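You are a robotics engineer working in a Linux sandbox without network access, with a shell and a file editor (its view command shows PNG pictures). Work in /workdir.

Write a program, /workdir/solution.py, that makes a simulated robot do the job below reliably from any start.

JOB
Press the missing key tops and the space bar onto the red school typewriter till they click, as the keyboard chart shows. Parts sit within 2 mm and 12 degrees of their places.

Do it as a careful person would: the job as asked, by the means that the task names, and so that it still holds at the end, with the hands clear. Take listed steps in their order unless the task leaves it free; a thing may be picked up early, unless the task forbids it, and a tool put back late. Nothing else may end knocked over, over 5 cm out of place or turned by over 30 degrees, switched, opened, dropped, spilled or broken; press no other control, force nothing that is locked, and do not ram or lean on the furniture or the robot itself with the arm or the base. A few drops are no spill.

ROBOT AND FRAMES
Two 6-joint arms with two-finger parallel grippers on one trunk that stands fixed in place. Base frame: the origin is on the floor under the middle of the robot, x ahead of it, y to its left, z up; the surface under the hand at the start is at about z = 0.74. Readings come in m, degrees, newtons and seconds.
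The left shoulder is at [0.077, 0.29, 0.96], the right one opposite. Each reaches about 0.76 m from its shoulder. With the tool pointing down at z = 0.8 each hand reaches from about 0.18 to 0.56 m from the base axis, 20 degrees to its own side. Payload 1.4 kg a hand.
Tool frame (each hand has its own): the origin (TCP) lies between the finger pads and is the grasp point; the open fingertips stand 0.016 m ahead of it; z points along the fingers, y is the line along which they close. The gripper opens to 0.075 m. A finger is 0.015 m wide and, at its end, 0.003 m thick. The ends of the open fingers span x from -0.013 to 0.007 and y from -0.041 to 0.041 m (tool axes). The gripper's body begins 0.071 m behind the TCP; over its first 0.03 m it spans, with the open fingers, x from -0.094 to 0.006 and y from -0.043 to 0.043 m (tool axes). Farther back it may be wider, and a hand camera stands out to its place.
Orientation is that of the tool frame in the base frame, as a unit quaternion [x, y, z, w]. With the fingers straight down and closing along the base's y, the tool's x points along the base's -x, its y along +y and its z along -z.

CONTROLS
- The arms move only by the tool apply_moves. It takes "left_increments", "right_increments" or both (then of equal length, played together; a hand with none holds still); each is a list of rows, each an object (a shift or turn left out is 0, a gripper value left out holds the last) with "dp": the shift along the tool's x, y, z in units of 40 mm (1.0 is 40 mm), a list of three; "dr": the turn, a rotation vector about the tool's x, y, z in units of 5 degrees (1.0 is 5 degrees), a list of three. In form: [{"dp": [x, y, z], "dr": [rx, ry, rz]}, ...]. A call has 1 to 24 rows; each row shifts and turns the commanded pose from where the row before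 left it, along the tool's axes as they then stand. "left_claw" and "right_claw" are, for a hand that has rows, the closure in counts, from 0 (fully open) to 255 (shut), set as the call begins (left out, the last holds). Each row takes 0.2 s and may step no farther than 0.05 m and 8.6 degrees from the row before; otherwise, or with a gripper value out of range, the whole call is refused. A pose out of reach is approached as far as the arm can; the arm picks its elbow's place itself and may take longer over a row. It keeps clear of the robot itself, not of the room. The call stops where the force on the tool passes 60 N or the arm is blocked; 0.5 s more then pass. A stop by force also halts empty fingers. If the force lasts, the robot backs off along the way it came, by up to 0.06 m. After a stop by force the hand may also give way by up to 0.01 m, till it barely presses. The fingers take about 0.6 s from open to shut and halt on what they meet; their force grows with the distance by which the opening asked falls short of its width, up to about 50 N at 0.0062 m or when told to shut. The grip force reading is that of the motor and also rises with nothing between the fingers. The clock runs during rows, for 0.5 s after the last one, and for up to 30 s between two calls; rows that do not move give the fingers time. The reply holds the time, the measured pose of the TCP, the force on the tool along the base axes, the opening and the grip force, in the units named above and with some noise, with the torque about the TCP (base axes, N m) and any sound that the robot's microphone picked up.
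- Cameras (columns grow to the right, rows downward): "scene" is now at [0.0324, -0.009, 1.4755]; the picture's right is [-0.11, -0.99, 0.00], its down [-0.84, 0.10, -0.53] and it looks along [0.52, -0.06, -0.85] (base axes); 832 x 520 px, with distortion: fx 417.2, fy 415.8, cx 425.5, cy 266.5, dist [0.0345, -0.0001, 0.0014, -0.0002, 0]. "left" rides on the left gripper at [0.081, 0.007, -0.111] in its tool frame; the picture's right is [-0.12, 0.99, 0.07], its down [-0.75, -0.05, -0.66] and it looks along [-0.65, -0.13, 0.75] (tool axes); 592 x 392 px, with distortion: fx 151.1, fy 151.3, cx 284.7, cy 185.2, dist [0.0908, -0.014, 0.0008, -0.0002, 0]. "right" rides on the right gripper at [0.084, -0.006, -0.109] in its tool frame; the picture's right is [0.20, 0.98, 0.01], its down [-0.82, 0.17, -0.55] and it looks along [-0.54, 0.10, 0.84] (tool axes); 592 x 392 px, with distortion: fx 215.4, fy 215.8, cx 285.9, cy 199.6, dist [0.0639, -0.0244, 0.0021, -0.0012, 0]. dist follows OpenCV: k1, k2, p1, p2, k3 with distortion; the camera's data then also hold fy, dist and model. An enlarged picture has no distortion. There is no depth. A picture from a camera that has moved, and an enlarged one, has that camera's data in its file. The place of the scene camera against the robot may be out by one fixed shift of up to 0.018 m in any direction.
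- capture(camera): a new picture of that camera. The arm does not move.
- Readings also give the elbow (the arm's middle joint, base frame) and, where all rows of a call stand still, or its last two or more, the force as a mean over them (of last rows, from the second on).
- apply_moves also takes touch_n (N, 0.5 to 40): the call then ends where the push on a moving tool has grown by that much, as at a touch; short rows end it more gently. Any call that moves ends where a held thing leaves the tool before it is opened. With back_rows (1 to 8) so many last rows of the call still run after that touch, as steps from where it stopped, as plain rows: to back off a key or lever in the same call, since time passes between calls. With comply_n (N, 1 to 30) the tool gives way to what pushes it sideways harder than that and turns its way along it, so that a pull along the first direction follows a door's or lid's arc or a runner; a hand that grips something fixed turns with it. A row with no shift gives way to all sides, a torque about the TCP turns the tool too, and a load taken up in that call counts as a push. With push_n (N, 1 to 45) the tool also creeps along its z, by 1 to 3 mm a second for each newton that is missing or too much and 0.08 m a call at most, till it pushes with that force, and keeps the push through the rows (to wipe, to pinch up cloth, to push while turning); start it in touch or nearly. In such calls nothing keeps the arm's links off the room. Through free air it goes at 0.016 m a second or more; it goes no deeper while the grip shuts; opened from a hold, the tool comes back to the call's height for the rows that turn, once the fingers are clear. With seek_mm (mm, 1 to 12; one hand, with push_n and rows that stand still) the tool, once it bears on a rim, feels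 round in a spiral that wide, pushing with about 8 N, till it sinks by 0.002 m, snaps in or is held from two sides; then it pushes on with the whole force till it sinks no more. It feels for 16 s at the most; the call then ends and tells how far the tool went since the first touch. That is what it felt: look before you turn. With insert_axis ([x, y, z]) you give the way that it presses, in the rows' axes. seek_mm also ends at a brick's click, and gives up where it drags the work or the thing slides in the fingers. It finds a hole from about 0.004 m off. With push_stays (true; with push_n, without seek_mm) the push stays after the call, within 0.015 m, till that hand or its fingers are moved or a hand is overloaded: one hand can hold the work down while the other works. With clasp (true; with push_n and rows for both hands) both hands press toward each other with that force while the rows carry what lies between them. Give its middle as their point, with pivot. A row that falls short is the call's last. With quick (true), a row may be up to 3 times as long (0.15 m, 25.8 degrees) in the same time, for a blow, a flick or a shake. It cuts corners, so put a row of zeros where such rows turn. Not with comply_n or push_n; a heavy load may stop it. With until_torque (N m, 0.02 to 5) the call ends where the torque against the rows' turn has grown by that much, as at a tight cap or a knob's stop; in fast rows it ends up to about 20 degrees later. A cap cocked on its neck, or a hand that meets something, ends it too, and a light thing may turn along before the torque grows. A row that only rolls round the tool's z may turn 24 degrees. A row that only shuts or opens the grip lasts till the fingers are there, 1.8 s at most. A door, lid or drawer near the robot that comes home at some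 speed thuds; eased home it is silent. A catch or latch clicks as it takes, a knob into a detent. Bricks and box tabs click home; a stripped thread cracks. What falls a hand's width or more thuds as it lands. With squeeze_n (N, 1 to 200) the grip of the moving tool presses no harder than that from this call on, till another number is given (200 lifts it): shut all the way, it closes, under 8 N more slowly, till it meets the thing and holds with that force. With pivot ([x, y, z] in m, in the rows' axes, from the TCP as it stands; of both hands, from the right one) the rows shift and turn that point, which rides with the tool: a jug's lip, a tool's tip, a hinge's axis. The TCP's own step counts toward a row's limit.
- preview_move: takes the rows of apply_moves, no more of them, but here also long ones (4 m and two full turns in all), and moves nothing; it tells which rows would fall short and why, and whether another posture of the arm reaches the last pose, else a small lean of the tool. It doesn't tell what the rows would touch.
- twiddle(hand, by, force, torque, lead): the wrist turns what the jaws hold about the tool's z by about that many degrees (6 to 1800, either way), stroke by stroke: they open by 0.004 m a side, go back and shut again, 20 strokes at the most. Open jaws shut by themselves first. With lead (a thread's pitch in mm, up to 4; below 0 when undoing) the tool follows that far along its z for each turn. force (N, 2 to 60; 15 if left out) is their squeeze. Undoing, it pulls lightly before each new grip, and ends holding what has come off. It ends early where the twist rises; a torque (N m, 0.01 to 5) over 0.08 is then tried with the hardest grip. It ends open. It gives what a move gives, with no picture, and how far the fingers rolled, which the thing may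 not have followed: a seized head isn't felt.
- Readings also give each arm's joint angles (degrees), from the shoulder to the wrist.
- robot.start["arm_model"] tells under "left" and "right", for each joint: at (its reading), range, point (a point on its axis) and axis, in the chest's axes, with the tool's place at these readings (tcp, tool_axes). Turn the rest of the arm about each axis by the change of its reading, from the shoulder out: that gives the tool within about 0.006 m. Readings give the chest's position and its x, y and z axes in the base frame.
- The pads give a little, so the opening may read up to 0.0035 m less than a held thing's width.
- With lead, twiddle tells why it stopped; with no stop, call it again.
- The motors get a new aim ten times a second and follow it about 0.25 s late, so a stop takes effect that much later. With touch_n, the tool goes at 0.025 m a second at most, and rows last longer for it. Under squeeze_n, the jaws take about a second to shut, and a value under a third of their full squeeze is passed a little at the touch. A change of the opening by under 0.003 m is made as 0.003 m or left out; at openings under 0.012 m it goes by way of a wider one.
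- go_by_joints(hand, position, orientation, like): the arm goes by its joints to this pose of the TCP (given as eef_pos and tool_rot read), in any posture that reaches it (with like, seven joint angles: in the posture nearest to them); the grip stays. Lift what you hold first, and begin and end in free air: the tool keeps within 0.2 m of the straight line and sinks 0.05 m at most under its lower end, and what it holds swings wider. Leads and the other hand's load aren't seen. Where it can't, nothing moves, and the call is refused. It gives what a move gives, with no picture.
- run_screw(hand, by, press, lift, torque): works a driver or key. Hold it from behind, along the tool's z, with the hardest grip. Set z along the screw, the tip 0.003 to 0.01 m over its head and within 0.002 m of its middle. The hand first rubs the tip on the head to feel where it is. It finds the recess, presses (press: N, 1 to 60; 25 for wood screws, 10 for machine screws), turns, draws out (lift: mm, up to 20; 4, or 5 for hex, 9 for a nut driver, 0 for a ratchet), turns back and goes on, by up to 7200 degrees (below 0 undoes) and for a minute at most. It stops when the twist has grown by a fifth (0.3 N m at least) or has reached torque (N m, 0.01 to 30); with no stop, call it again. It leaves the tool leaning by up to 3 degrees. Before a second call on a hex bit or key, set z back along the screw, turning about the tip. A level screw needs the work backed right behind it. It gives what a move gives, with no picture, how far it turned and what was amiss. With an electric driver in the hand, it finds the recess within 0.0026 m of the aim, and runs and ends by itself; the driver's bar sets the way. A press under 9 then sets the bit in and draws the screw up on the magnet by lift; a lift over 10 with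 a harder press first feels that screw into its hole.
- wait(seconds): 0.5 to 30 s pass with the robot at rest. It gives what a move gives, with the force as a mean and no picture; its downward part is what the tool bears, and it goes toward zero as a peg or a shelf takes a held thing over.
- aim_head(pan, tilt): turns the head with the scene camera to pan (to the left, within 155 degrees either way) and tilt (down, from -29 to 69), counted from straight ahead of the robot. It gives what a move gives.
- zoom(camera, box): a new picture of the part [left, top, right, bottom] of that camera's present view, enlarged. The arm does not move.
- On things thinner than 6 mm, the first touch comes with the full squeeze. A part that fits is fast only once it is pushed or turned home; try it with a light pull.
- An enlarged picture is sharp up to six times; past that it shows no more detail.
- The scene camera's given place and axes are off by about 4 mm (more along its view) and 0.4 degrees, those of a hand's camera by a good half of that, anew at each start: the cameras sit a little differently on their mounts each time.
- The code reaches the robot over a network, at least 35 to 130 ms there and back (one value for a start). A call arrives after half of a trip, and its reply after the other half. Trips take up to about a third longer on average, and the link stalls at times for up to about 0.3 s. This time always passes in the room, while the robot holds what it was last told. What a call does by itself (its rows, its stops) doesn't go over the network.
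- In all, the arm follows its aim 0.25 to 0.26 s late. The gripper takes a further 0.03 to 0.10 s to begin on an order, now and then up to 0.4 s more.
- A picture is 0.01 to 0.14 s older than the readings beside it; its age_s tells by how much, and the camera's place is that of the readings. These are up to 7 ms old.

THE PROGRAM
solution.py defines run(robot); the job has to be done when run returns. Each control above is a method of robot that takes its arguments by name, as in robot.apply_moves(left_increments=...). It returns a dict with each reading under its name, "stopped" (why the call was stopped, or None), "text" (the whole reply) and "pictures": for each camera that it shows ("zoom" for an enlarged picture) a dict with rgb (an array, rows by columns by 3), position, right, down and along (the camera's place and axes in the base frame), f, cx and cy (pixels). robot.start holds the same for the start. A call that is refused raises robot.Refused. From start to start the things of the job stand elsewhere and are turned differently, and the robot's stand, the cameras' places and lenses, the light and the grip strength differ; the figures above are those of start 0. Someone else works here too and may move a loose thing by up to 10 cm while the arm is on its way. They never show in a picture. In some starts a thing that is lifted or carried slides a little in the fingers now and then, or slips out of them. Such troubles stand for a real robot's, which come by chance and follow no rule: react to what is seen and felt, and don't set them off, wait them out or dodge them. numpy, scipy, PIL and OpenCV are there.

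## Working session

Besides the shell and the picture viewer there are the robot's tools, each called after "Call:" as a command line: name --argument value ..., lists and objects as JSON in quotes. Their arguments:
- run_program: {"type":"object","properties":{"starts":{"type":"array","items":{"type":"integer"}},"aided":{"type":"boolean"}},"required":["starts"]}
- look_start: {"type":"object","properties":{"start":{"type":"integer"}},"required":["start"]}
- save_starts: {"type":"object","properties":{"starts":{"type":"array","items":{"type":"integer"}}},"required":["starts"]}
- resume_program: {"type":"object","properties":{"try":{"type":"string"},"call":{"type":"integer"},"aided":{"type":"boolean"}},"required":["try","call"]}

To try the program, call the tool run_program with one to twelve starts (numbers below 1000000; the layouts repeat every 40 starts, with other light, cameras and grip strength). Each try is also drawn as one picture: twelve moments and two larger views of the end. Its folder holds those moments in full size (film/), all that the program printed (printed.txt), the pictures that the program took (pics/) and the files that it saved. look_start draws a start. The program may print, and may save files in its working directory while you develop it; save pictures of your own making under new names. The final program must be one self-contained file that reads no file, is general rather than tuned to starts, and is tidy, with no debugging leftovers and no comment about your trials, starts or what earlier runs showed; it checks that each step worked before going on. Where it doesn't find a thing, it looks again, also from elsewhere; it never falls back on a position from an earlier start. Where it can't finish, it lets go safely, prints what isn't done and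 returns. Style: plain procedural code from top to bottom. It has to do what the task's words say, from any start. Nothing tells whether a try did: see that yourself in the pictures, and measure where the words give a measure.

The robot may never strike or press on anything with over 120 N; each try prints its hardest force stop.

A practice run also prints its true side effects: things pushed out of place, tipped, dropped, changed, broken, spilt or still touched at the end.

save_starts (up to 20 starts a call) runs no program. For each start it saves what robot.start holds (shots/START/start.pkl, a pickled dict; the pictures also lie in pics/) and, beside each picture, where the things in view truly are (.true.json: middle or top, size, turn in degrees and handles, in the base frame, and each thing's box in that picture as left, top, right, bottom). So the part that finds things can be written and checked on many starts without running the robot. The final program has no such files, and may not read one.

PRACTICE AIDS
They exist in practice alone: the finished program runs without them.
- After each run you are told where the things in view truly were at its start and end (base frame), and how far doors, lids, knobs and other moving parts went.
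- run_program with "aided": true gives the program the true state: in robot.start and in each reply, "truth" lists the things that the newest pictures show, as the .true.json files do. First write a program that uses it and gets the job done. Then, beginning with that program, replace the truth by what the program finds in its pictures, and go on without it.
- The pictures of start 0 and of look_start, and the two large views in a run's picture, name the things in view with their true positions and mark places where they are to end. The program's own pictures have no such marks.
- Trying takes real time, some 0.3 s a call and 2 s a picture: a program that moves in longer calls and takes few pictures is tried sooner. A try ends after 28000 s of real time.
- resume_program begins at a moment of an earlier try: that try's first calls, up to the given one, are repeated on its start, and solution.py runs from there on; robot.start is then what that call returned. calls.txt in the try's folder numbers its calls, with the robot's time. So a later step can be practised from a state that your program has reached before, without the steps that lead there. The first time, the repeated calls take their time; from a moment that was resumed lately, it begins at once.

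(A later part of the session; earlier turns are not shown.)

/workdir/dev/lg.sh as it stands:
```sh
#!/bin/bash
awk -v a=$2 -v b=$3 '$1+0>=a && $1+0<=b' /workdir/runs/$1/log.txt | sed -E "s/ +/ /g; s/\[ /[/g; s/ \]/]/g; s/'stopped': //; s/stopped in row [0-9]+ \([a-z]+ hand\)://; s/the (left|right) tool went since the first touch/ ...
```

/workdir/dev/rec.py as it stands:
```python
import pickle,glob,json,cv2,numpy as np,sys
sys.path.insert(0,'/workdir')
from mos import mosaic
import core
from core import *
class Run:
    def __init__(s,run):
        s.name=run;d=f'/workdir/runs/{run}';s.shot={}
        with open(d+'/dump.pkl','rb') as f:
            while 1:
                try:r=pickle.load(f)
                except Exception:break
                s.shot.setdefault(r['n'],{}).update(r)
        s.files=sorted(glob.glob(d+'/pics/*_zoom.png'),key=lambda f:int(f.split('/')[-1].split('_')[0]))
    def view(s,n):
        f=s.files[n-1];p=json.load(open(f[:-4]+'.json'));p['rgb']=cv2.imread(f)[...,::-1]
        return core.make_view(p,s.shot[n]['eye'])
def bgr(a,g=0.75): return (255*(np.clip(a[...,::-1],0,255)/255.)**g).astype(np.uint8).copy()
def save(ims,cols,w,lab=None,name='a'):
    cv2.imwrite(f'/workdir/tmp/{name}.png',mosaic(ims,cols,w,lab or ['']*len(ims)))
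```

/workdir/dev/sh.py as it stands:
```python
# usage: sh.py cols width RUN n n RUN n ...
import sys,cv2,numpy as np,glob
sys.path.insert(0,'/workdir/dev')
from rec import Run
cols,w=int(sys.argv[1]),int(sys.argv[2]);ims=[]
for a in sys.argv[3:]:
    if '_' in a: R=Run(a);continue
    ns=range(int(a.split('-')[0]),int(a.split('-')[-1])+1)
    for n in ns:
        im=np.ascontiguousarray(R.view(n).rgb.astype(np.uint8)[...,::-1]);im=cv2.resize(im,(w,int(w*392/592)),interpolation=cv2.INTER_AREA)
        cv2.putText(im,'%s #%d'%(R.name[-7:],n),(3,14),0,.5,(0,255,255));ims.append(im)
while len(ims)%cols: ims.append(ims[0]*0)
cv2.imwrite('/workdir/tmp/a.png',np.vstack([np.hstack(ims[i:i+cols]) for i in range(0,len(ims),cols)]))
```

Call:
run_program --starts '[97,137,177,204,244,203,219,233,200,201,202,208]' --aided true

```text
start 97: the program ran to its end; ended at 1320 s after 1231 calls; force stops 0; side effects: none; picture: runs/047_start97/film.png
truly, at the start (base frame, m): red school typewriter middle [0.369, 0.444, 0.808], turned 34.0 degrees; space bar middle [0.5, 0.144, 0.756], turned 130.0 degrees; letter a key top middle [0.429, 0.049, 0.756], turned -37.0 degrees; letter f key top middle [0.489, 0.054, 0.756], turned -37.0 degrees; letter h key top middle [0.466, 0.022, 0.756], turned -37.0 degrees; letter j key top middle [0.453, 0.081, 0.756], turned -37.0 degrees; letter k key top middle [0.101, 0.488, 0.756], turned -52.0 degrees; letter x key top middle [0.477, 0.112, 0.756], turned -37.0 degrees; letter c key top middle [0.417, 0.107, 0.756], turned -37.0 degrees; letter b key top middle [0.44, 0.139, 0.756], turned -37.0 degrees; letter m key top middle [0.393, 0.076, 0.756], turned -37.0 degrees; shift key top middle [0.513, 0.085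, 0.756], turned -37.0 degrees; key top rack middle [0.039, 0.497, 0.745], turned -52.0 degrees; key top rack middle [0.46, 0.09, 0.745], turned -37.0 degrees
truly, at the end (base frame, m): red school typewriter middle [0.313, 0.446, 0.808], turned 15.0 degrees; space bar middle [0.506, 0.139, 0.751], turned 132.0 degrees; letter a key top middle [0.268, 0.35, 0.78], turned 15.0 degrees; letter s key top middle [0.285, 0.354, 0.78], turned 15.0 degrees; letter d key top middle [0.302, 0.359, 0.78], turned 15.0 degrees; letter f key top middle [0.318, 0.364, 0.78], turned 15.0 degrees; letter g key top middle [0.335, 0.368, 0.78], turned 15.0 degrees; letter h key top middle [0.351, 0.373, 0.78], turned 17.0 degrees; letter j key top middle [0.368, 0.377, 0.78], turned 15.0 degrees; letter k key top middle [0.385, 0.382, 0.78], turned 16.0 degrees; letter l key top middle [0.401, 0.387, 0.78], turned 15.0 degrees; letter z key top middle [0.279, 0.334, 0.772], turned 16.0 degrees; letter x key top middle [0.296, 0.339, 0.772], turned 15.0 degrees; letter c key top middle [0.313, 0.344, 0.772], turned 13.0 degrees; letter v key top middle [0.33, 0.348, 0.772], turned 15.0 degrees; letter b key top middle [0.347, 0.353, 0.772], turned 16.0 degrees
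truly, parts that move: brown carton right wall turns from 90 (shut) to 0 (open) degrees: 2 at the start, 2 to 2 on the way, 2 at the end; brown carton back bottom flap turns from 90 (shut) to 0 (open) degrees: 0 at the start, 0 to 0 on the way, 0 at the end; brown carton back wall turns from 90 (shut) to 0 (open) degrees: 178 at the start, 178 to 178 on the way, 178 at the end; brown carton right bottom flap turns from 90 (shut) to 0 (open) degrees: -0 at the start, -0 to -0 on the way, -0 at the end; brown carton back top flap turns from 90 (shut) to 0 (open) degrees: 0 at the start, 0 to 0 on the way, 0 at the end
Not fitted: space bar (the fingers did not close on it)

start 137: the program ran to its end; ended at 1177 s after 1136 calls; force stops 0; side effects: none; picture: runs/047_start137/film.png
truly, at the start (base frame, m): red school typewriter middle [0.369, 0.444, 0.808], turned 34.0 degrees; space bar middle [0.5, 0.144, 0.756], turned 130.0 degrees; letter a key top middle [0.429, 0.049, 0.756], turned -37.0 degrees; letter f key top middle [0.489, 0.054, 0.756], turned -37.0 degrees; letter h key top middle [0.466, 0.022, 0.756], turned -37.0 degrees; letter j key top middle [0.453, 0.081, 0.756], turned -37.0 degrees; letter x key top middle [0.477, 0.112, 0.756], turned -37.0 degrees; letter c key top middle [0.417, 0.107, 0.756], turned -37.0 degrees; letter b key top middle [0.44, 0.139, 0.756], turned -37.0 degrees; letter m key top middle [0.393, 0.076, 0.756], turned -37.0 degrees; shift key top middle [0.513, 0.085, 0.756], turned -37.0 degrees; key top rack middle [0.46, 0.09, 0.745], turned -37.0 degrees; key top rack middle [0.039, 0.497, 0.745], turned -52.0 degrees
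truly, at the end (base frame, m): red school typewriter middle [0.31, 0.451, 0.808], turned 14.0 degrees; space bar middle [0.353, 0.341, 0.769], turned -166.0 degrees; letter a key top middle [0.264, 0.356, 0.78], turned 15.0 degrees; letter s key top middle [0.281, 0.36, 0.78], turned 12.0 degrees; letter d key top middle [0.297, 0.364, 0.78], turned 14.0 degrees; letter f key top middle [0.314, 0.368, 0.78], turned 16.0 degrees; letter g key top middle [0.331, 0.372, 0.78], turned 14.0 degrees; letter h key top middle [0.347, 0.377, 0.78], turned 15.0 degrees; letter j key top middle [0.364, 0.381, 0.78], turned 12.0 degrees; letter k key top middle [0.381, 0.385, 0.78], turned 14.0 degrees; letter l key top middle [0.397, 0.389, 0.78], turned 11.0 degrees; letter z key top middle [0.274, 0.34, 0.772], turned 14.0 degrees; letter x key top middle [0.291, 0.344, 0.772], turned 13.0 degrees; letter c key top middle [0.308, 0.348, 0.772], turned 13.0 degrees; letter v key top middle [0.325, 0.353, 0.772], turned 13.0 degrees; letter b key top middle [0.342, 0.357, 0.772], turned 13.0 degrees
truly, parts that move: brown carton right bottom flap turns from 90 (shut) to 0 (open) degrees: -0 at the start, -0 to -0 on the way, -0 at the end; brown carton back wall turns from 90 (shut) to 0 (open) degrees: 178 at the start, 178 to 178 on the way, 178 at the end; brown carton back bottom flap turns from 90 (shut) to 0 (open) degrees: 0 at the start, 0 to 0 on the way, 0 at the end; brown carton back top flap turns from 90 (shut) to 0 (open) degrees: 0 at the start, 0 to 0 on the way, 0 at the end

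start 177: the program ran to its end; ended at 1302 s after 1236 calls; force stops 1, the hardest at 74 N; side effects: none; picture: runs/047_start177/film.png
truly, at the start (base frame, m): red school typewriter middle [0.369, 0.444, 0.808], turned 34.0 degrees; space bar middle [0.5, 0.144, 0.756], turned 130.0 degrees; letter a key top middle [0.429, 0.049, 0.756], turned -37.0 degrees; letter s key top middle [0.044, 0.559, 0.756], turned -52.0 degrees; letter f key top middle [0.489, 0.054, 0.756], turned -37.0 degrees; letter h key top middle [0.466, 0.022, 0.756], turned -37.0 degrees; letter j key top middle [0.453, 0.081, 0.756], turned -37.0 degrees; letter l key top middle [0.013, 0.535, 0.756], turned -52.0 degrees; letter x key top middle [0.477, 0.112, 0.756], turned -37.0 degrees; letter c key top middle [0.417, 0.107, 0.756], turned -37.0 degrees; letter v key top middle [-0.018, 0.51, 0.756], turned -52.0 degrees; letter b key top middle [0.44, 0.139, 0.756], turned -37.0 degrees; letter n key top middle [0.072, 0.524, 0.756], turned -52.0 degrees; letter m key top middle [0.393, 0.076, 0.756], turned -37.0 degrees; shift key top middle [0.041, 0.499, 0.756], turned -52.0 degrees; shift key top middle [0.513, 0.085, 0.756], turned -37.0 degrees
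truly, at the end (base frame, m): red school typewriter middle [0.311, 0.429, 0.808], turned 11.0 degrees; space bar middle [0.348, 0.317, 0.769], turned -169.0 degrees; letter a key top middle [0.26, 0.336, 0.78], turned 13.0 degrees; letter d key top middle [0.293, 0.343, 0.78], turned 10.0 degrees; letter f key top middle [0.31, 0.346, 0.78], turned 11.0 degrees; letter g key top middle [0.327, 0.349, 0.78], turned 10.0 degrees; letter h key top middle [0.344, 0.353, 0.78], turned 11.0 degrees; letter j key top middle [0.361, 0.356, 0.78], turned 11.0 degrees; letter k key top middle [0.378, 0.359, 0.78], turned 10.0 degrees; letter l key top middle [0.395, 0.362, 0.78], turned 10.0 degrees; letter z key top middle [0.269, 0.32, 0.772], turned 10.0 degrees; letter x key top middle [0.286, 0.324, 0.772], turned 10.0 degrees; letter c key top middle [0.303, 0.327, 0.772], turned 11.0 degrees; letter v key top middle [0.32, 0.33, 0.772], turned 10.0 degrees; letter b key top middle [0.338, 0.333, 0.772], turned 9.0 degrees; letter n key top middle [0.355, 0.337, 0.772], turned 11.0 degrees
Not fitted: S (it fell and was not found)

start 204: the program ran to its end; ended at 1008 s after 926 calls; force stops 0; side effects: none; picture: runs/047_start204/film.png
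truly, at the start (base frame, m): red school typewriter middle [0.527, -0.079, 0.805], turned -100.0 degrees; space bar middle [0.428, -0.373, 0.752], turned 98.0 degrees; letter a key top middle [0.309, -0.391, 0.752], turned -82.0 degrees; letter s key top middle [0.489, 0.208, 0.752], turned -107.0 degrees; letter d key top middle [0.398, 0.188, 0.752], turned -107.0 degrees; letter f key top middle [0.355, -0.431, 0.752], turned -82.0 degrees; letter g key top middle [0.423, 0.132, 0.752], turned -107.0 degrees; letter h key top middle [0.316, -0.437, 0.752], turned -82.0 degrees; letter j key top middle [0.349, -0.385, 0.752], turned -82.0 degrees; letter k key top middle [0.461, 0.12, 0.752], turned -107.0 degrees; letter l key top middle [0.45, 0.22, 0.752], turned -107.0 degrees; letter z key top middle [0.384, 0.144, 0.752], turned -107.0 degrees; letter x key top middle [0.388, -0.379, 0.752], turned -82.0 degrees; letter c key top middle [0.342, -0.34, 0.752], turned -82.0 degrees; letter v key top middle [0.412, 0.232, 0.752], turned -107.0 degrees; letter b key top middle [0.382, -0.334, 0.752], turned -82.0 degrees
truly, at the end (base frame, m): red school typewriter middle [0.527, -0.079, 0.805], turned -100.0 degrees; space bar middle [0.408, -0.072, 0.765], turned -100.0 degrees; letter a key top middle [0.459, 0.004, 0.777], turned -100.0 degrees; letter s key top middle [0.456, -0.013, 0.777], turned -100.0 degrees; letter d key top middle [0.453, -0.03, 0.777], turned -100.0 degrees; letter f key top middle [0.449, -0.048, 0.777], turned -104.0 degrees; letter g key top middle [0.446, -0.065, 0.777], turned -101.0 degrees; letter h key top middle [0.443, -0.082, 0.777], turned -101.0 degrees; letter j key top middle [0.44, -0.099, 0.777], turned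 -100.0 degrees; letter k key top middle [0.437, -0.116, 0.777], turned -101.0 degrees; letter l key top middle [0.434, -0.134, 0.777], turned -100.0 degrees; letter z key top middle [0.44, 0.001, 0.768], turned -100.0 degrees; letter x key top middle [0.437, -0.016, 0.768], turned -100.0 degrees; letter c key top middle [0.434, -0.034, 0.768], turned -101.0 degrees; letter v key top middle [0.431, -0.051, 0.768], turned -101.0 degrees; letter b key top middle [0.427, -0.069, 0.768], turned -101.0 degrees

start 244: the program ran to its end; ended at 845 s after 810 calls; force stops 0; side effects: none; picture: runs/047_start244/film.png
truly, at the start (base frame, m): red school typewriter middle [0.527, -0.079, 0.805], turned -100.0 degrees; space bar middle [0.428, -0.373, 0.752], turned 98.0 degrees; letter a key top middle [0.309, -0.391, 0.752], turned -82.0 degrees; letter s key top middle [0.489, 0.208, 0.752], turned -107.0 degrees; letter d key top middle [0.398, 0.188, 0.752], turned -107.0 degrees; letter f key top middle [0.355, -0.431, 0.752], turned -82.0 degrees; letter g key top middle [0.423, 0.132, 0.752], turned -107.0 degrees; letter h key top middle [0.316, -0.437, 0.752], turned -82.0 degrees; letter j key top middle [0.349, -0.385, 0.752], turned -82.0 degrees; letter k key top middle [0.461, 0.12, 0.752], turned -107.0 degrees; letter l key top middle [0.45, 0.22, 0.752], turned -107.0 degrees; letter z key top middle [0.384, 0.144, 0.752], turned -107.0 degrees; letter x key top middle [0.388, -0.379, 0.752], turned -82.0 degrees; letter c key top middle [0.342, -0.34, 0.752], turned -82.0 degrees; letter v key top middle [0.412, 0.232, 0.752], turned -107.0 degrees; letter b key top middle [0.382, -0.334, 0.752], turned -82.0 degrees
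truly, at the end (base frame, m): red school typewriter middle [0.527, -0.079, 0.805], turned -100.0 degrees; space bar middle [0.408, -0.073, 0.765], turned -100.0 degrees; letter a key top middle [0.459, 0.004, 0.777], turned -102.0 degrees; letter s key top middle [0.456, -0.013, 0.777], turned -101.0 degrees; letter d key top middle [0.453, -0.031, 0.777], turned -101.0 degrees; letter f key top middle [0.449, -0.048, 0.777], turned -100.0 degrees; letter g key top middle [0.446, -0.065, 0.777], turned -100.0 degrees; letter h key top middle [0.443, -0.082, 0.777], turned -101.0 degrees; letter j key top middle [0.44, -0.099, 0.777], turned -100.0 degrees; letter k key top middle [0.437, -0.117, 0.777], turned -100.0 degrees; letter l key top middle [0.434, -0.134, 0.777], turned -101.0 degrees; letter z key top middle [0.44, 0.001, 0.768], turned -100.0 degrees; letter x key top middle [0.437, -0.016, 0.768], turned -100.0 degrees; letter c key top middle [0.434, -0.034, 0.768], turned -100.0 degrees; letter v key top middle [0.431, -0.051, 0.768], turned -101.0 degrees; letter b key top middle [0.427, -0.069, 0.768], turned -100.0 degrees

start 203: the program ran to its end; ended at 1127 s after 1050 calls; force stops 0; side effects: none; picture: runs/047_start203/film.png
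truly, at the start (base frame, m): red school typewriter middle [0.583, 0.052, 0.805], turned 175.0 degrees; space bar middle [0.459, -0.236, 0.753], turned 100.0 degrees; letter a key top middle [0.34, -0.256, 0.752], turned -80.0 degrees; letter s key top middle [0.417, 0.406, 0.752], turned -93.0 degrees; letter d key top middle [0.334, 0.365, 0.752], turned -93.0 degrees; letter f key top middle [0.387, -0.294, 0.752], turned -80.0 degrees; letter g key top middle [0.372, 0.317, 0.752], turned -93.0 degrees; letter h key top middle [0.348, -0.301, 0.752], turned -80.0 degrees; letter j key top middle [0.38, -0.249, 0.752], turned -80.0 degrees; letter k key top middle [0.412, 0.315, 0.752], turned -93.0 degrees; letter l key top middle [0.377, 0.408, 0.752], turned -93.0 degrees; letter z key top middle [0.332, 0.319, 0.752], turned -93.0 degrees; letter x key top middle [0.419, -0.242, 0.752], turned -80.0 degrees; letter c key top middle [0.372, -0.204, 0.752], turned -80.0 degrees; letter v key top middle [0.337, 0.411, 0.752], turned -93.0 degrees; letter b key top middle [0.412, -0.197, 0.752], turned -80.0 degrees
truly, at the end (base frame, m): red school typewriter middle [0.456, 0.066, 0.805], turned -109.0 degrees; space bar middle [0.339, 0.09, 0.766], turned 71.0 degrees; letter a key top middle [0.401, 0.158, 0.777], turned -112.0 degrees; letter s key top middle [0.395, 0.141, 0.777], turned -109.0 degrees; letter d key top middle [0.39, 0.125, 0.777], turned -109.0 degrees; letter f key top middle [0.384, 0.108, 0.777], turned -109.0 degrees; letter g key top middle [0.378, 0.092, 0.777], turned -109.0 degrees; letter h key top middle [0.373, 0.075, 0.777], turned -109.0 degrees; letter j key top middle [0.367, 0.059, 0.777], turned -109.0 degrees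; letter k key top middle [0.361, 0.042, 0.777], turned -110.0 degrees; letter l key top middle [0.356, 0.026, 0.777], turned -109.0 degrees; letter z key top middle [0.382, 0.158, 0.769], turned -109.0 degrees; letter x key top middle [0.376, 0.141, 0.769], turned -108.0 degrees; letter c key top middle [0.371, 0.124, 0.769], turned -109.0 degrees; letter v key top middle [0.365, 0.108, 0.769], turned -109.0 degrees; letter b key top middle [0.359, 0.091, 0.769], turned -109.0 degrees

start 219: the program ran to its end; ended at 2901 s after 2843 calls; force stops 14, the hardest at 127 N; side effects: none; picture: runs/047_start219/film.png
truly, at the start (base frame, m): red school typewriter middle [0.685, -0.008, 0.818], turned 69.0 degrees; space bar middle [0.421, -0.38, 0.765], turned 89.0 degrees; letter a key top middle [0.298, -0.378, 0.764], turned -91.0 degrees; letter s key top middle [0.483, 0.231, 0.764], turned -102.0 degrees; letter d key top middle [0.393, 0.202, 0.764], turned -102.0 degrees; letter f key top middle [0.338, -0.425, 0.764], turned -91.0 degrees; letter g key top middle [0.423, 0.148, 0.764], turned -102.0 degrees; letter h key top middle [0.297, -0.424, 0.764], turned -91.0 degrees; letter j key top middle [0.339, -0.378, 0.764], turned -91.0 degrees; letter k key top middle [0.463, 0.139, 0.764], turned -102.0 degrees; letter l key top middle [0.443, 0.239, 0.764], turned -102.0 degrees; letter z key top middle [0.383, 0.156, 0.764], turned -102.0 degrees; letter x key top middle [0.38, -0.379, 0.764], turned -91.0 degrees; letter c key top middle [0.34, -0.332, 0.764], turned -91.0 degrees; letter v key top middle [0.403, 0.248, 0.764], turned -102.0 degrees; letter b key top middle [0.381, -0.332, 0.764], turned -91.0 degrees
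truly, at the end (base frame, m): red school typewriter middle [0.51, -0.01, 0.818], turned -73.0 degrees; space bar middle [0.399, -0.06, 0.778], turned 107.0 degrees; letter a key top middle [0.409, 0.033, 0.79], turned -73.0 degrees; letter s key top middle [0.414, 0.016, 0.79], turned -73.0 degrees; letter d key top middle [0.42, -0.001, 0.79], turned -73.0 degrees; letter f key top middle [0.425, -0.018, 0.79], turned -73.0 degrees; letter g key top middle [0.43, -0.035, 0.79], turned -73.0 degrees; letter h key top middle [0.435, -0.053, 0.79], turned -73.0 degrees; letter j key top middle [0.441, -0.07, 0.79], turned -73.0 degrees; letter k key top middle [0.465, 0.141, 0.764], turned -105.0 degrees; letter l key top middle [0.36, 0.263, 0.751], turned -87.0 degrees; letter z key top middle [0.394, 0.022, 0.781], turned -73.0 degrees; letter x key top middle [0.399, 0.004, 0.781], turned -73.0 degrees; letter c key top middle [0.404, -0.013, 0.781], turned -73.0 degrees; letter v key top middle [0.409, -0.031, 0.781], turned -71.0 degrees; letter b key top middle [0.415, -0.048, 0.781], turned -72.0 degrees
Not fitted: N (the hand did not get there)
Not fitted: L (it fell, and how it lies could not be made out)
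Not fitted: K (it is out of reach)

start 233: the program ran to its end; ended at 1243 s after 1151 calls; force stops 0; side effects: none; picture: runs/047_start233/film.png
truly, at the start (base frame, m): red school typewriter middle [0.608, 0.033, 0.809], turned 103.0 degrees; space bar middle [0.428, -0.315, 0.756], turned -89.0 degrees; letter a key top middle [0.304, -0.318, 0.755], turned -89.0 degrees; letter s key top middle [0.37, 0.325, 0.755], turned -89.0 degrees; letter d key top middle [0.289, 0.276, 0.755], turned -89.0 degrees; letter f key top middle [0.347, -0.364, 0.755], turned -89.0 degrees; letter g key top middle [0.331, 0.23, 0.755], turned -89.0 degrees; letter h key top middle [0.306, -0.365, 0.755], turned -89.0 degrees; letter j key top middle [0.346, -0.317, 0.755], turned -89.0 degrees; letter k key top middle [0.372, 0.231, 0.755], turned -89.0 degrees; letter l key top middle [0.329, 0.324, 0.755], turned -89.0 degrees; letter z key top middle [0.29, 0.229, 0.755], turned -89.0 degrees; letter x key top middle [0.387, -0.316, 0.755], turned -89.0 degrees; letter c key top middle [0.345, -0.27, 0.755], turned -89.0 degrees; letter v key top middle [0.288, 0.323, 0.755], turned -89.0 degrees; letter b key top middle [0.386, -0.269, 0.755], turned -89.0 degrees
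truly, at the end (base frame, m): red school typewriter middle [0.496, -0.075, 0.809], turned -125.0 degrees; space bar middle [0.387, -0.018, 0.769], turned -125.0 degrees; letter a key top middle [0.467, 0.031, 0.781], turned -125.0 degrees; letter s key top middle [0.457, 0.016, 0.781], turned -125.0 degrees; letter d key top middle [0.447, 0.002, 0.781], turned -124.0 degrees; letter f key top middle [0.436, -0.013, 0.781], turned -125.0 degrees; letter g key top middle [0.426, -0.028, 0.781], turned -125.0 degrees; letter h key top middle [0.416, -0.042, 0.781], turned -124.0 degrees; letter j key top middle [0.406, -0.057, 0.781], turned -125.0 degrees; letter k key top middle [0.396, -0.072, 0.781], turned -125.0 degrees; letter l key top middle [0.385, -0.087, 0.781], turned -125.0 degrees; letter z key top middle [0.449, 0.037, 0.772], turned -127.0 degrees; letter x key top middle [0.438, 0.022, 0.772], turned -125.0 degrees; letter c key top middle [0.428, 0.007, 0.772], turned -125.0 degrees; letter v key top middle [0.417, -0.008, 0.772], turned -124.0 degrees; letter b key top middle [0.407, -0.023, 0.772], turned -125.0 degrees

start 200: the program ran to its end; ended at 912 s after 882 calls; force stops 0; side effects: none; picture: runs/047_start200/film.png
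truly, at the start (base frame, m): red school typewriter middle [0.537, -0.037, 0.816], turned -87.0 degrees; space bar middle [0.507, -0.298, 0.762], turned -87.0 degrees; letter a key top middle [0.383, -0.304, 0.761], turned -87.0 degrees; letter s key top middle [0.452, 0.314, 0.761], turned -89.0 degrees; letter d key top middle [0.37, 0.265, 0.761], turned -89.0 degrees; letter f key top middle [0.426, -0.349, 0.761], turned -87.0 degrees; letter g key top middle [0.413, 0.218, 0.761], turned -89.0 degrees; letter h key top middle [0.385, -0.351, 0.761], turned -87.0 degrees; letter j key top middle [0.424, -0.302, 0.761], turned -87.0 degrees; letter k key top middle [0.454, 0.219, 0.761], turned -89.0 degrees; letter l key top middle [0.411, 0.313, 0.761], turned -89.0 degrees; letter z key top middle [0.371, 0.217, 0.761], turned -89.0 degrees; letter x key top middle [0.465, -0.3, 0.761], turned -87.0 degrees; letter c key top middle [0.422, -0.255, 0.761], turned -87.0 degrees; letter v key top middle [0.369, 0.312, 0.761], turned -89.0 degrees; letter b key top middle [0.463, -0.253, 0.761], turned -87.0 degrees
truly, at the end (base frame, m): red school typewriter middle [0.537, -0.037, 0.816], turned -87.0 degrees; space bar middle [0.416, -0.059, 0.775], turned -87.0 degrees; letter a key top middle [0.449, 0.03, 0.787], turned -87.0 degrees; letter s key top middle [0.45, 0.011, 0.787], turned -87.0 degrees; letter d key top middle [0.451, -0.007, 0.787], turned -86.0 degrees; letter f key top middle [0.452, -0.025, 0.787], turned -87.0 degrees; letter g key top middle [0.453, -0.043, 0.787], turned -87.0 degrees; letter h key top middle [0.454, -0.061, 0.787], turned -86.0 degrees; letter j key top middle [0.455, -0.079, 0.787], turned -87.0 degrees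; letter k key top middle [0.456, -0.097, 0.787], turned -87.0 degrees; letter l key top middle [0.457, -0.115, 0.787], turned -87.0 degrees; letter z key top middle [0.431, 0.022, 0.778], turned -87.0 degrees; letter x key top middle [0.432, 0.004, 0.778], turned -87.0 degrees; letter c key top middle [0.433, -0.014, 0.778], turned -87.0 degrees; letter v key top middle [0.434, -0.033, 0.778], turned -87.0 degrees; letter b key top middle [0.435, -0.051, 0.778], turned -87.0 degrees

start 201: the program ran to its end; ended at 836 s after 832 calls; force stops 0; side effects: none; picture: runs/047_start201/film.png
truly, at the start (base frame, m): red school typewriter middle [0.445, -0.122, 0.818], turned -86.0 degrees; space bar middle [0.427, -0.364, 0.768], turned 114.0 degrees; letter a key top middle [0.32, -0.412, 0.767], turned -66.0 degrees; letter s key top middle [0.402, 0.215, 0.767], turned -88.0 degrees; letter d key top middle [0.326, 0.167, 0.767], turned -88.0 degrees; letter f key top middle [0.374, -0.437, 0.767], turned -66.0 degrees; letter g key top middle [0.367, 0.124, 0.767], turned -88.0 degrees; letter h key top middle [0.338, -0.453, 0.767], turned -66.0 degrees; letter j key top middle [0.356, -0.396, 0.767], turned -66.0 degrees; letter k key top middle [0.406, 0.125, 0.767], turned -88.0 degrees; letter l key top middle [0.363, 0.213, 0.767], turned -88.0 degrees; letter z key top middle [0.327, 0.122, 0.767], turned -88.0 degrees; letter x key top middle [0.391, -0.38, 0.767], turned -66.0 degrees; letter c key top middle [0.337, -0.355, 0.767], turned -66.0 degrees; letter v key top middle [0.324, 0.211, 0.767], turned -88.0 degrees; letter b key top middle [0.373, -0.339, 0.767], turned -66.0 degrees
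truly, at the end (base frame, m): red school typewriter middle [0.445, -0.122, 0.818], turned -86.0 degrees; space bar middle [0.331, -0.145, 0.78], turned -86.0 degrees; letter a key top middle [0.36, -0.061, 0.791], turned -85.0 degrees; letter s key top middle [0.361, -0.078, 0.791], turned -86.0 degrees; letter d key top middle [0.363, -0.095, 0.791], turned -86.0 degrees; letter f key top middle [0.364, -0.112, 0.791], turned -86.0 degrees; letter g key top middle [0.366, -0.129, 0.791], turned -86.0 degrees; letter h key top middle [0.367, -0.146, 0.791], turned -86.0 degrees; letter j key top middle [0.368, -0.163, 0.791], turned -86.0 degrees; letter k key top middle [0.37, -0.18, 0.791], turned -86.0 degrees; letter l key top middle [0.371, -0.197, 0.791], turned -85.0 degrees; letter z key top middle [0.343, -0.068, 0.783], turned -86.0 degrees; letter x key top middle [0.345, -0.085, 0.783], turned -86.0 degrees; letter c key top middle [0.346, -0.103, 0.783], turned -86.0 degrees; letter v key top middle [0.347, -0.12, 0.783], turned -85.0 degrees; letter b key top middle [0.349, -0.137, 0.783], turned -86.0 degrees

start 202: the program ran to its end; ended at 820 s after 757 calls; force stops 0; side effects: none; picture: runs/047_start202/film.png
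truly, at the start (base frame, m): red school typewriter middle [0.575, 0.031, 0.809], turned -72.0 degrees; space bar middle [0.557, -0.288, 0.755], turned -87.0 degrees; letter a key top middle [0.432, -0.294, 0.754], turned -87.0 degrees; letter s key top middle [0.448, 0.343, 0.754], turned -68.0 degrees; letter d key top middle [0.39, 0.267, 0.754], turned -68.0 degrees; letter f key top middle [0.476, -0.34, 0.754], turned -87.0 degrees; letter g key top middle [0.446, 0.239, 0.754], turned -68.0 degrees; letter h key top middle [0.434, -0.342, 0.754], turned -87.0 degrees; letter j key top middle [0.474, -0.292, 0.754], turned -87.0 degrees; letter k key top middle [0.485, 0.255, 0.754], turned -68.0 degrees; letter l key top middle [0.41, 0.327, 0.754], turned -68.0 degrees; letter z key top middle [0.408, 0.223, 0.754], turned -68.0 degrees; letter x key top middle [0.515, -0.29, 0.754], turned -87.0 degrees; letter c key top middle [0.471, -0.245, 0.754], turned -87.0 degrees; letter v key top middle [0.372, 0.311, 0.754], turned -68.0 degrees; letter b key top middle [0.513, -0.243, 0.754], turned -87.0 degrees
truly, at the end (base frame, m): red school typewriter middle [0.575, 0.031, 0.809], turned -72.0 degrees; space bar middle [0.463, -0.022, 0.768], turned -72.0 degrees; letter a key top middle [0.471, 0.073, 0.78], turned -72.0 degrees; letter s key top middle [0.477, 0.056, 0.78], turned -72.0 degrees; letter d key top middle [0.483, 0.038, 0.78], turned -72.0 degrees; letter f key top middle [0.489, 0.021, 0.78], turned -72.0 degrees; letter g key top middle [0.494, 0.004, 0.78], turned -72.0 degrees; letter h key top middle [0.5, -0.013, 0.78], turned -72.0 degrees; letter j key top middle [0.506, -0.03, 0.78], turned -72.0 degrees; letter k key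 top middle [0.511, -0.048, 0.78], turned -72.0 degrees; letter l key top middle [0.517, -0.065, 0.78], turned -72.0 degrees; letter z key top middle [0.456, 0.061, 0.771], turned -73.0 degrees; letter x key top middle [0.462, 0.044, 0.771], turned -73.0 degrees; letter c key top middle [0.467, 0.026, 0.771], turned -73.0 degrees; letter v key top middle [0.473, 0.009, 0.771], turned -70.0 degrees; letter b key top middle [0.479, -0.009, 0.771], turned -72.0 degrees

start 208: the program ran to its end; ended at 1154 s after 1037 calls; force stops 0; side effects: none; picture: runs/047_start208/film.png
truly, at the start (base frame, m): red school typewriter middle [0.666, -0.088, 0.821], turned -105.0 degrees; space bar middle [0.566, -0.379, 0.769], turned -100.0 degrees; letter a key top middle [0.448, -0.357, 0.769], turned -100.0 degrees; letter s key top middle [0.603, 0.231, 0.769], turned -102.0 degrees; letter d key top middle [0.515, 0.203, 0.769], turned -102.0 degrees; letter f key top middle [0.48, -0.409, 0.769], turned -100.0 degrees; letter g key top middle [0.545, 0.15, 0.769], turned -102.0 degrees; letter h key top middle [0.44, -0.402, 0.769], turned -100.0 degrees; letter j key top middle [0.488, -0.364, 0.769], turned -100.0 degrees; letter k key top middle [0.584, 0.142, 0.769], turned -102.0 degrees; letter l key top middle [0.563, 0.239, 0.769], turned -102.0 degrees; letter z key top middle [0.506, 0.158, 0.769], turned -102.0 degrees; letter x key top middle [0.527, -0.372, 0.769], turned -100.0 degrees; letter c key top middle [0.496, -0.32, 0.769], turned -100.0 degrees; letter v key top middle [0.524, 0.248, 0.769], turned -102.0 degrees; letter b key top middle [0.535, -0.327, 0.769], turned -100.0 degrees
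truly, at the end (base frame, m): red school typewriter middle [0.565, -0.061, 0.821], turned -111.0 degrees; space bar middle [0.449, -0.033, 0.782], turned -111.0 degrees; letter a key top middle [0.512, 0.032, 0.793], turned -111.0 degrees; letter s key top middle [0.506, 0.016, 0.793], turned -111.0 degrees; letter d key top middle [0.5, 0.0, 0.793], turned -111.0 degrees; letter f key top middle [0.494, -0.017, 0.793], turned -111.0 degrees; letter g key top middle [0.488, -0.033, 0.793], turned -111.0 degrees; letter h key top middle [0.482, -0.049, 0.793], turned -110.0 degrees; letter j key top middle [0.476, -0.065, 0.793], turned -110.0 degrees; letter k key top middle [0.47, -0.082, 0.793], turned -112.0 degrees; letter l key top middle [0.464, -0.098, 0.793], turned -111.0 degrees; letter z key top middle [0.494, 0.033, 0.785], turned -111.0 degrees; letter x key top middle [0.488, 0.016, 0.785], turned -110.0 degrees; letter c key top middle [0.481, 0.0, 0.785], turned -111.0 degrees; letter v key top middle [0.475, -0.017, 0.785], turned -111.0 degrees; letter b key top middle [0.469, -0.033, 0.785], turned -110.0 degrees
```

```bash
cd /workdir; python3 dev/sm.py '047_*' | cut -c1-220 | head -110
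```

```text
== 047_start137 0.9300 drags 3 S S sp' SH M' N B V C X Z SH L K J H' G F' D S A' | 20x9 30x1 8x9
  235.6 PART space bar l q-90 l10 #117-121 16.1  the fingers did not close on it
  500.7 PART V l q0 l24 #232-248 0:4.3 0:3.8 0:2.2  i0.96/0.06
  868.8 PART H l q-90 l15 #390-406 0:5.3 0:4.6 0:1.9  i0.96/-0.08
== 047_start177 0.9391 drags 3 S S sp' SH' M' N B V C' X Z SH L K J' H' G F' D S A' | 20x10 30x3 8x5
  250.7 PART space bar l q-90 l10 #118-120 15.8  the fingers did not close on it
  1078.5 PART S l q0 l24 #446-452 thud it slipped from the fingers i0.97/0.19
  1098.3 FETCH S [160.3  #459-470 0.41 0.01 it fell and was not found
  1114.8 FETCH S [ 76.33 #478-479 0.11 it fell and was not found
  1121.2 FETCH S [ 76.33 #481-488 0.04 it fell and was not found
  1129.8 FETCH S [ 76.33 #?-?  the hand did not get there
  1142.9 FETCH S [ 76.33 #496-497 0.03 it fell and was not found
  1209.3 PART A l q-90 l5 #552-569 0:5.9 0:3.4 0:2.8  i0.93/0.29
== 047_start200 1.0077 drags 0 sp' SH M N B V C X Z SH L K J H G F D S A' | 20x16 30x1 8x2
== 047_start201 0.9179 drags 0 sp' SH M' N B V C X Z SH L' K J H G F D S A | -x2 20x1 8x16
  87.2 PART SHIFT r q0 l28 #40-55 0:3.4 0:3.2 0:3.1  i0.95/-0.18
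== 047_start202 0.9962 drags 0 sp' SH M N B V C X Z SH L L K J H G F D S A | 20x1 8x18
== 047_start203 0.9383 drags 5 sp' SH M N B V C X' Z SH L K J H G F D S A' | 20x1 30x1 8x17
  88.5 STROKES [487.23   #37-49  it could not be slid within reach
  131.1 STROKES [492.58  #50-62  it could not be slid within reach
  579.5 PART X r q90 l25 #219-235 0:1.9  i0.0/0.0 i0.0/0.0 i0.93/0.16
  1061.6 PART A r q90 l30 #436-456 0:4.0 0:4.0 0:2.9  i0.97/0.19
== 047_start204 0.9538 drags 0 sp' SH A' A M' N B V C X Z SH L K J H G F D S A | -x1 20x1 8x17
== 047_start208 0.9588 drags 3 A A sp' SH M N B V C X Z SH L K J H G F D S A' | 20x12 30x3 40x1 8x3
  906.2 PART F r q0 l28 #361-386 0:3.7 0:3.6 0:4.3 0:4.0 1.5:1.9  i0.97/-0.41
  1057.1 PART A r q90 l35 #426-444 0:4.3 0:4.2 0:3.8 0:3.1  i0.79/-0.18
== 047_start219 0.9849 drags 11 sp' SH M' B V C X Z SH J H' G F D S A' | -x1 20x1 40x1 8x13
  689.7 PART M r q90 l5 #252-271 0:1.6  lost from sight i0.94/0.1
  743.6 PART N l q0 l32 #277-279  it is no longer in its place i0.09/1.42 i0.0/0.0 i0.04/0.03
  756.4 FETCH N [481.68  #288-288 0.49 the hand did not get there
  775.1 FETCH N [576.63  #299-300 0.6 the hand did not get there
  795.7 FETCH N [578.69  #311-312 0.6 the hand did not get there
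  816.7 FETCH N [578.55  #323-324 0.6 the hand did not get there
  836.7 FETCH N [577.98  #335-336 0.6 the hand did not get there
  1096.3 PART V l q0 l28 #469-471  it is no longer in its place i0.0/0.0 i0.05/0.88 i0.47/3.42
  1411.0 PART Z l q0 l28 #639-641  it is no longer in its place i0.0/0.0 i0.17/0.19 i0.0/0.0
== 047_start233 0.9886 drags 5 sp' SH M' N B V' C X Z' SH L K J H' G F D' S A' | 20x4 30x1 8x14
  365.2 PART space bar r q90 l25 #153-159  the hand could not be brought to its place
== 047_start244 0.9834 drags 0 sp' SH A' A M' N B V C X Z SH L K J H G F D S A | 8x19
== 047_start97 0.9511 drags 3 S S SH M N B V C X Z SH L K J H G F D S A' | -x2 20x2 8x14
  245.2 PART space bar l q-90 l10 #120-123 16.7  the fingers did not close on it
  527.2 PART SHIFT l q0 l28 #217-233 0:3.5 0:2.9  i0.65/-1.34 i0.71/-0.92
```

```bash
cd /workdir && dev/lg.sh 047_start97 240 300 170; echo; dev/lg.sh 047_start137 235 275 170
```

```text
 241.3 released [-0.8, -0.6, 0.3] 18.4
 243.2 lifted 18.4
 245.2 PART space bar left 35.0 -90.0 10.0 [8. -124.6] 23.37
 252.0 approach 35 #120 (15, 15, 32, 32, 0.15) [-12.8, -9.9, -7.6]
 254.2 align 9 [1.03 3.26 -0.91] [0.39 0.39 0.12] #121 (15, 15, 29, 32, 0.14) [-2.6, -0.0, 1.3] m1 a0
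 255.8 align 9 [-0.4 0.55 1.] [-0.12 0.23 -0.26] #122 (15, 15, 29, 31, 0.15) [0.5, -1.0, -0.2] m1 a1
 257.3 align 0 [0.55 -0.08 0.06] [-0.17 -0.46 0.13] #123 (14, 14, 26, 26, 0.14) [-0.9, 0.3, 0.3] m1 a0
 260.7 opening 16.7
 262.3 SETBACK the fingers did not close on it
 264.6 PART space bar left 35.0 -90.0 10.0 [8. -124.6] 23.77
 265.5 approach 35 #124 (15, 15, 33, 33, 0.18) [3.1, 0.6, 0.4]
 267.5 align 9 [1.74 0.31 2.75] [0.04 -0.21 -0.4] #125 (15, 15, 31, 31, 0.17) [-2.4, -0.2, -0.8] m1 a0
 269.1 align 0 [2.11 0.2 0.26] [0.04 -0.39 -0.05] #126 (14, 14, 26, 27, 0.16) [-0.6, -0.1, -0.3] m1 a0
 270.7 align 0 [0.06 -0.53 -0.49] [-0.15 0.01 0.29] #127 (14, 14, 26, 26, 0.16) [-0.5, 0.5, 0.3] m1 a1
 272.2 align 0 [-0.22 0.72 -0.8] [0.18 0.22 -0.09] #128 (14, 14, 26, 26, 0.16) [0.3, -0.6, 0.0] m1 a2
 273.8 align 0 [-0.99 -0.19 -1.07] [0.19 0.28 -0.19] #129 (14, 14, 26, 26, 0.17) [0.5, -0.3, 0.7] m1 a3
 275.4 align 0 [0.35 -0.67 1.44] [-0.11 0.11 0.07] #130 (14, 14, 26, 26, 0.16) [-0.5, 1.5, -0.6] m1 a4
 276.9 align 0 [-0.39 -0. 0.16] [0.03 -0.29 0.01] #131 (14, 14, 26, 26, 0.16) [-0.2, -0.5, 0.3] m1 a5
 280.3 opening 17.0
 281.9 SETBACK the fingers did not close on it
 284.1 PART space bar left 20.95 -90.0 30.0 [8. -124.6] 24.23
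 285.7 approach 35 #132 (13, 13, 28, 28, 0.16) [1.8, 2.2, 6.0]
 287.5 align 9 [2.59 1.96 1.59] [-0.22 -0.32 0.52] #133 (13, 13, 24, 24, 0.15) [-1.3, -2.8, -1.0] m1 a0
 289.0 align 9 [0.81 0.09 -0.27] [-0.24 -0.33 -0.1] #134 (12, 12, 18, 19, 0.16) [-0.4, -0.2, 0.1] m1 a1
 290.6 align 0 [0.39 0.35 -0.62] [0.08 -0.06 -0.25] #135 (11, 11, 14, 15, 0.18) [-0.3, 0.2, 0.2] m1 a0
 292.1 align 0 [-0.21 0.08 0.7] [0.06 -0.05 0.08] #136 (11, 11, 15, 17, 0.18) [0.0, 0.0, 0.2] m1 a1
 293.7 align 0 [0.05 -0.07 -0.01] [-0.1 0.37 0.07] #137 (11, 11, 17, 19, 0.18) [-0.0, -0.2, -0.7] m1 a2
 297.0 opening 16.2
 298.6 SETBACK the fingers did not close on it

 235.6 PART space bar left 35.0 -90.0 10.0 [8. -124.6] 21.6
 242.5 approach 35 #117 (16, 16, 33, 33, 0.14) [-14.7, 2.6, -0.5]
 244.3 align 9 [0.34 1.12 -0.03] [-0.03 0.49 -0.06] #118 (15, 15, 29, 31, 0.16) [-2.0, -0.9, 0.3] m1 a0
 245.8 align 0 [0.06 0.17 -1.16] [-0.07 -0.14 -0.06] #119 (15, 15, 28, 28, 0.15) [-0.4, -0.6, 0.2] m1 a0
 247.3 align 0 [0.93 0.08 1.8] [-0.06 -0.27 0.02] #120 (15, 15, 29, 29, 0.15) [-0.0, -0.3, -0.7] m1 a1
 248.8 align 0 [0.08 -0.27 0.06] [-0.07 -0.2 0.01] #121 (15, 15, 28, 28, 0.15) [-0.3, -0.1, 0.3] m1 a2
 252.0 opening 16.1
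 253.4 SETBACK the fingers did not close on it
 255.6 PART space bar left 35.0 -90.0 10.0 [8. -124.6] 22.04
 256.5 approach 35 #122 (14, 15, 35, 35, 0.21) [1.5, 1.6, 1.7]
 258.4 align 9 [2.37 1.37 3.94] [-0.17 -0.43 0.05] #123 (14, 15, 31, 32, 0.19) [-1.5, -1.1, -1.6] m1 a0
 259.9 align 9 [0.33 -0.1 0.48] [-0.17 0.12 0.02] #124 (14, 15, 30, 30, 0.19) [-0.4, -0.5, -0.2] m1 a1
 261.4 align 0 [-0.09 -0.39 -1.19] [-0.21 0.16 0.03] #125 (14, 15, 28, 29, 0.19) [-0.4, -0.1, 0.1] m1 a0
 262.9 align 0 [-1.48 -0.35 -0.34] [0.31 -0.02 0.37] #126 (14, 15, 27, 28, 0.18) [-0.2, 0.2, 0.3] m1 a1
 264.3 align 0 [1.4 0.72 1.] [0.37 -0.08 -0.12] #127 (14, 15, 28, 28, 0.18) [0.4, -0.4, -0.4] m1 a2
 265.8 align 0 [-0.16 -1.18 -0.75] [-0.17 0.06 -0.23] #128 (14, 15, 28, 28, 0.18) [-0.5, 0.9, 0.3] m1 a3
 267.3 align 0 [0.97 0.37 0.81] [-0.2 -0.01 0.25] #129 (14, 15, 29, 29, 0.18) [0.1, 0.1, -0.3] m1 a4
 269.2 gripped 13.8 13.95 5.7 [3.65 -0.85 10.21] [-2.8 0.14 -14.05] #130 (4, 5, 14, 14, 0.3) [-1.1, -0.9, 0.4]
 274.2 approach 45 #131 (16, 16, 0, 0, 0.2) [0.8, 0.4, 4.4]
```

```bash
cd /workdir && grep -n -E "STROKES|slid|SETBACK|!|RACK" runs/047_start219/log.txt | sed -E "s/ +/ /g" | awk -F: '{$1="";print}' | awk '$1<800' | cut -c1-200 | head -70
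```

```text
  92.2 STROKES [680.96 0.28 734.56] 68.08 [('right', 7, -1), ('right', 9, -36), ('right', 7, -22), ('left', 10, -42), ('right', 8, -33), ('left', 4, -11), ('left', 4, -12)] 248.11 30.6
  131.2 ! {'stopped'  'stopped in row 3 (right hand)  the held thing left the tool; '}
  137.7 slid [631.98 -52.69 735.16] 62.14 #113 (24, 24, 0, 0, 0.26) [-5.4, -4.0, 7.2] ([0.634, -0.059, 0.818], 64.0)
  137.7 STROKES [631.98 -52.69 735.16] 62.14 [('right', 8, -33), ('right', 9, -28), ('left', 10, -41), ('right', 10, -31), ('left', 4, -17)] 205.3 39.32
  190.4 slid [586.03 7.94 737.94] 30.15 #126 (24, 24, 0, 0, 0.27) [-9.3, -0.6, 11.4] ([0.584, 0.004, 0.82], 32.0)
  190.4 STROKES [586.03 7.94 737.94] 30.15 [('right', 8, -25), ('left', 10, -42), ('right', 9, -37)] 126.91 45.4
  230.4 slid [549.63 -70.35 739.29] 9.94 #136 (23, 23, 0, 0, 0.28) [-10.6, 12.9, -6.3] ([0.548, -0.072, 0.818], 12.0)
  230.4 STROKES [549.63 -70.35 739.29] 9.94 [('right', 4, 8), ('left', 10, -42), ('right', 4, -17), ('right', 9, -28), ('left', 5, -21)] 154.04 55.35
  274.1 slid [571.89 -92.82 740.19] 16.47 #146 (23, 23, 0, 0, 0.26) [-8.6, 7.9, -3.5] ([0.569, -0.096, 0.818], 19.0)
  274.1 STROKES [571.89 -92.82 740.19] 16.47 [('left', 10, -35), ('right', 8, -34), ('left', 7, -22)] 131.3 64.62
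  318.2 ! {'stopped'  'stopped in row 3 (left hand)  the force on the tool passed its limit at 60 N (the readings are from after the stop); '}
  325.6 slid [596.7 -76.04 757.39] 10.68 #159 (23, 23, 0, 0, 0.31) [25.3, 29.4, -0.7] ([0.583, -0.078, 0.818], 12.0)
  325.6 STROKES [596.7 -76.04 757.39] 10.68 [('left', 10, -35), ('right', 8, -34), ('left', 8, -18)] 128.66 71.87
  376.8 slid [723.03 -43.96 756.32] -16.29 #171 (22, 22, 0, 0, 0.34) [4.0, 13.7, 0.5] ([0.712, -0.041, 0.818], -15.0)
  376.8 STROKES [723.03 -43.96 756.32] -16.29 [('left', 2, 0), ('right', 9, -34), ('left', 8, -18), ('left', 5, -20)] 134.59 83.69
  404.8 ! {'stopped'  'stopped in row 3 (left hand)  the force on the tool passed its limit at 66 N (the readings are from after the stop); '}
  411.6 ! {'stopped'  'stopped in row 3 (left hand)  the held thing left the tool; '}
  418.4 slid [707.24 -39.95 755.19] -16.13 #183 (20, 20, 0, 0, 0.33) [-6.1, -4.1, 6.6] ([0.698, -0.034, 0.818], -15.0)
  418.4 STROKES [707.24 -39.95 755.19] -16.13 [('right', 9, -37), ('left', 8, -18), ('left', 4, -17)] 105.24 92.65
  469.4 slid [615.64 -21.87 738.2 ] -52.33 #193 (23, 23, 0, 0, 0.09) [-13.1, -2.9, -2.0] ([0.615, -0.008, 0.818], -50.0)
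  469.4 STROKES [615.64 -21.87 738.2 ] -52.33 [('left', 5, -18), ('right', 8, -18)] 80.09 99.86
  525.6 slid [675.26 -26.89 752.9 ] -69.27 #206 (24, 24, 0, 0, 0.21) [-8.8, 1.0, 10.9] ([0.666, -0.016, 0.818], -67.0)
  525.6 STROKES [675.26 -26.89 752.9 ] -69.27 [('left', 10, -12)] 70.18 107.56
  571.2 slid [567.85 -36.67 752.26] -76.62 #216 (24, 24, 0, 0, 0.22) [-3.5, 4.3, -2.3] ([0.56, -0.022, 0.818], -74.0)
  571.2 STROKES [567.85 -36.67 752.26] -76.62 [('left', 3, -4)] 66.98 114.2
  610.7 slid [533.43 -31.98 752.23] -80.58 #226 (24, 24, 0, 0, 0.19) [-6.5, 9.4, -1.0] ([0.524, -0.019, 0.818], -78.0)
  610.7 STROKES [533.43 -31.98 752.23] -80.58 [] 33.25 117.09
  659.7 ! {'heard'  'snap'}
  684.2 ! {'heard'  'snap'}
  717.3 SETBACK lost from sight
  741.4 ! {'heard'  'snap'}
  754.2 SETBACK it is no longer in its place
  772.9 ! {'stopped'  'stopped in row 21 (left hand)  the force on the tool passed its limit at 97 N (the readings are from after the stop); '}
  772.9 SETBACK the hand did not get there
  793.6 ! {'stopped'  'stopped in row 20 (left hand)  the force on the tool passed its limit at 72 N (the readings are from after the stop); '}
  793.6 SETBACK the hand did not get there
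```

```bash
cd /workdir && dev/lg.sh 047_start219 0 92 170 | grep -v -E "touch |spot" ; echo; dev/lg.sh 047_start219 741 800 200; python3 dev/sh.py 3 500 047_start219 277-288
```

```text
 3.8 found #2 (7, 7, 38, 38, 0.21) [427.79 191.74 776.99] -105.39
 8.2 found #18 (7, 7, 48, 48, 0.23) [320.25 -377.92 774.1] -93.39
 53.3 found #80 (15, 15, 0, 0, 0.46) [679.99 -2.48 741.84] 67.55
 59.5 overlook left #81 (7, 7, 38, 38, 0.16) [-2.6, 3.9, -0.3]
 59.5 bar 0
 61.6 approach 75 #82 (9, 9, 61, 61, 0.07) [-3.3, -0.6, -3.7]
 61.6 sight #83 0.98 [1.55 2.59 0.]
 63.3 approach 40 #84 (9, 9, 61, 61, 0.06) [1.2, -1.0, -1.0]
 63.3 sight #85 0.98 [1.55 2.6 0.]
 65.1 approach 12 #86 (9, 9, 53, 53, 0.05) [3.3, -0.5, -0.5]
 65.1 sight #87 0.97 [1.53 2.46 0.]
 69.7 ratio 0.9778 gives 0.9920
 76.1 overlook right #90 (7, 7, 38, 38, 0.25) [-10.0, 8.7, -4.4]
 76.1 bar 13
 78.1 approach 75 #91 (9, 9, 34, 34, 0.07) [4.6, 3.9, 1.0]
 78.1 sight #92 0.88 [-0.46 2.42 0.]
 79.5 approach 40 #93 (9, 9, 34, 34, 0.06) [1.3, 1.5, -0.8]
 79.5 sight #94 0.96 [-0.44 2.28 0.]
 80.8 approach 12 #95 (9, 9, 35, 35, 0.06) [-0.0, 1.5, -0.5]
 80.8 sight #96 0.96 [-0.47 2.2 0.]
 87.5 ratio 0.9920 gives 0.9778
 89.0 size 0.9849

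 741.4 ! {'heard': 'snap'}
 741.4 touched [0.1 -0.4 0.14] [-0.9, -1.1, 10.3] #275 (17, 17, 0, 0, 0.1) [0.2, 0.2, -1.3]
 743.6 inspect #276 0.98 [-0.08 -0.03 0.] -0.02
 743.6 SEATED M True
 743.6 PART N left 34.21 0.0 32.0 [18.46 -105.05] 120.39
 750.7 approach 35 #277 (2, 3, 57, 57, 0.13) [-2.7, 11.6, -0.6]
 750.7 inspect #277 0.09 [1.7 2.26 0.] 1.42
 752.2 inspect #278 0.0 [0. 0. 0.] 0.0
 754.2 inspect #279 0.04 [-1.65 -0.33 0.] 0.03
 754.2 SETBACK it is no longer in its place
 756.4 FETCH N [481.68 183.56 772.27]
 762.6 seek #288 0.49 [8.4 149.01 -19.95] [576.52 142.01 751.03]
 772.9 ! {' the force on the tool passed its limit at 97 N (the readings are from after the stop); '}
 772.9 SETBACK the hand did not get there
 775.1 FETCH N [576.63 142.11 751.91]
 783.5 LOST #299 (4, 4, 0, 0, 1.89) None
 783.5 seek #300 0.6 [8.21 148.51 -18.37] [578.56 143.93 754.16]
 793.6 ! {' the force on the tool passed its limit at 72 N (the readings are from after the stop); '}
 793.6 SETBACK the hand did not get there
 795.7 FETCH N [578.69 144.11 754.96]
```

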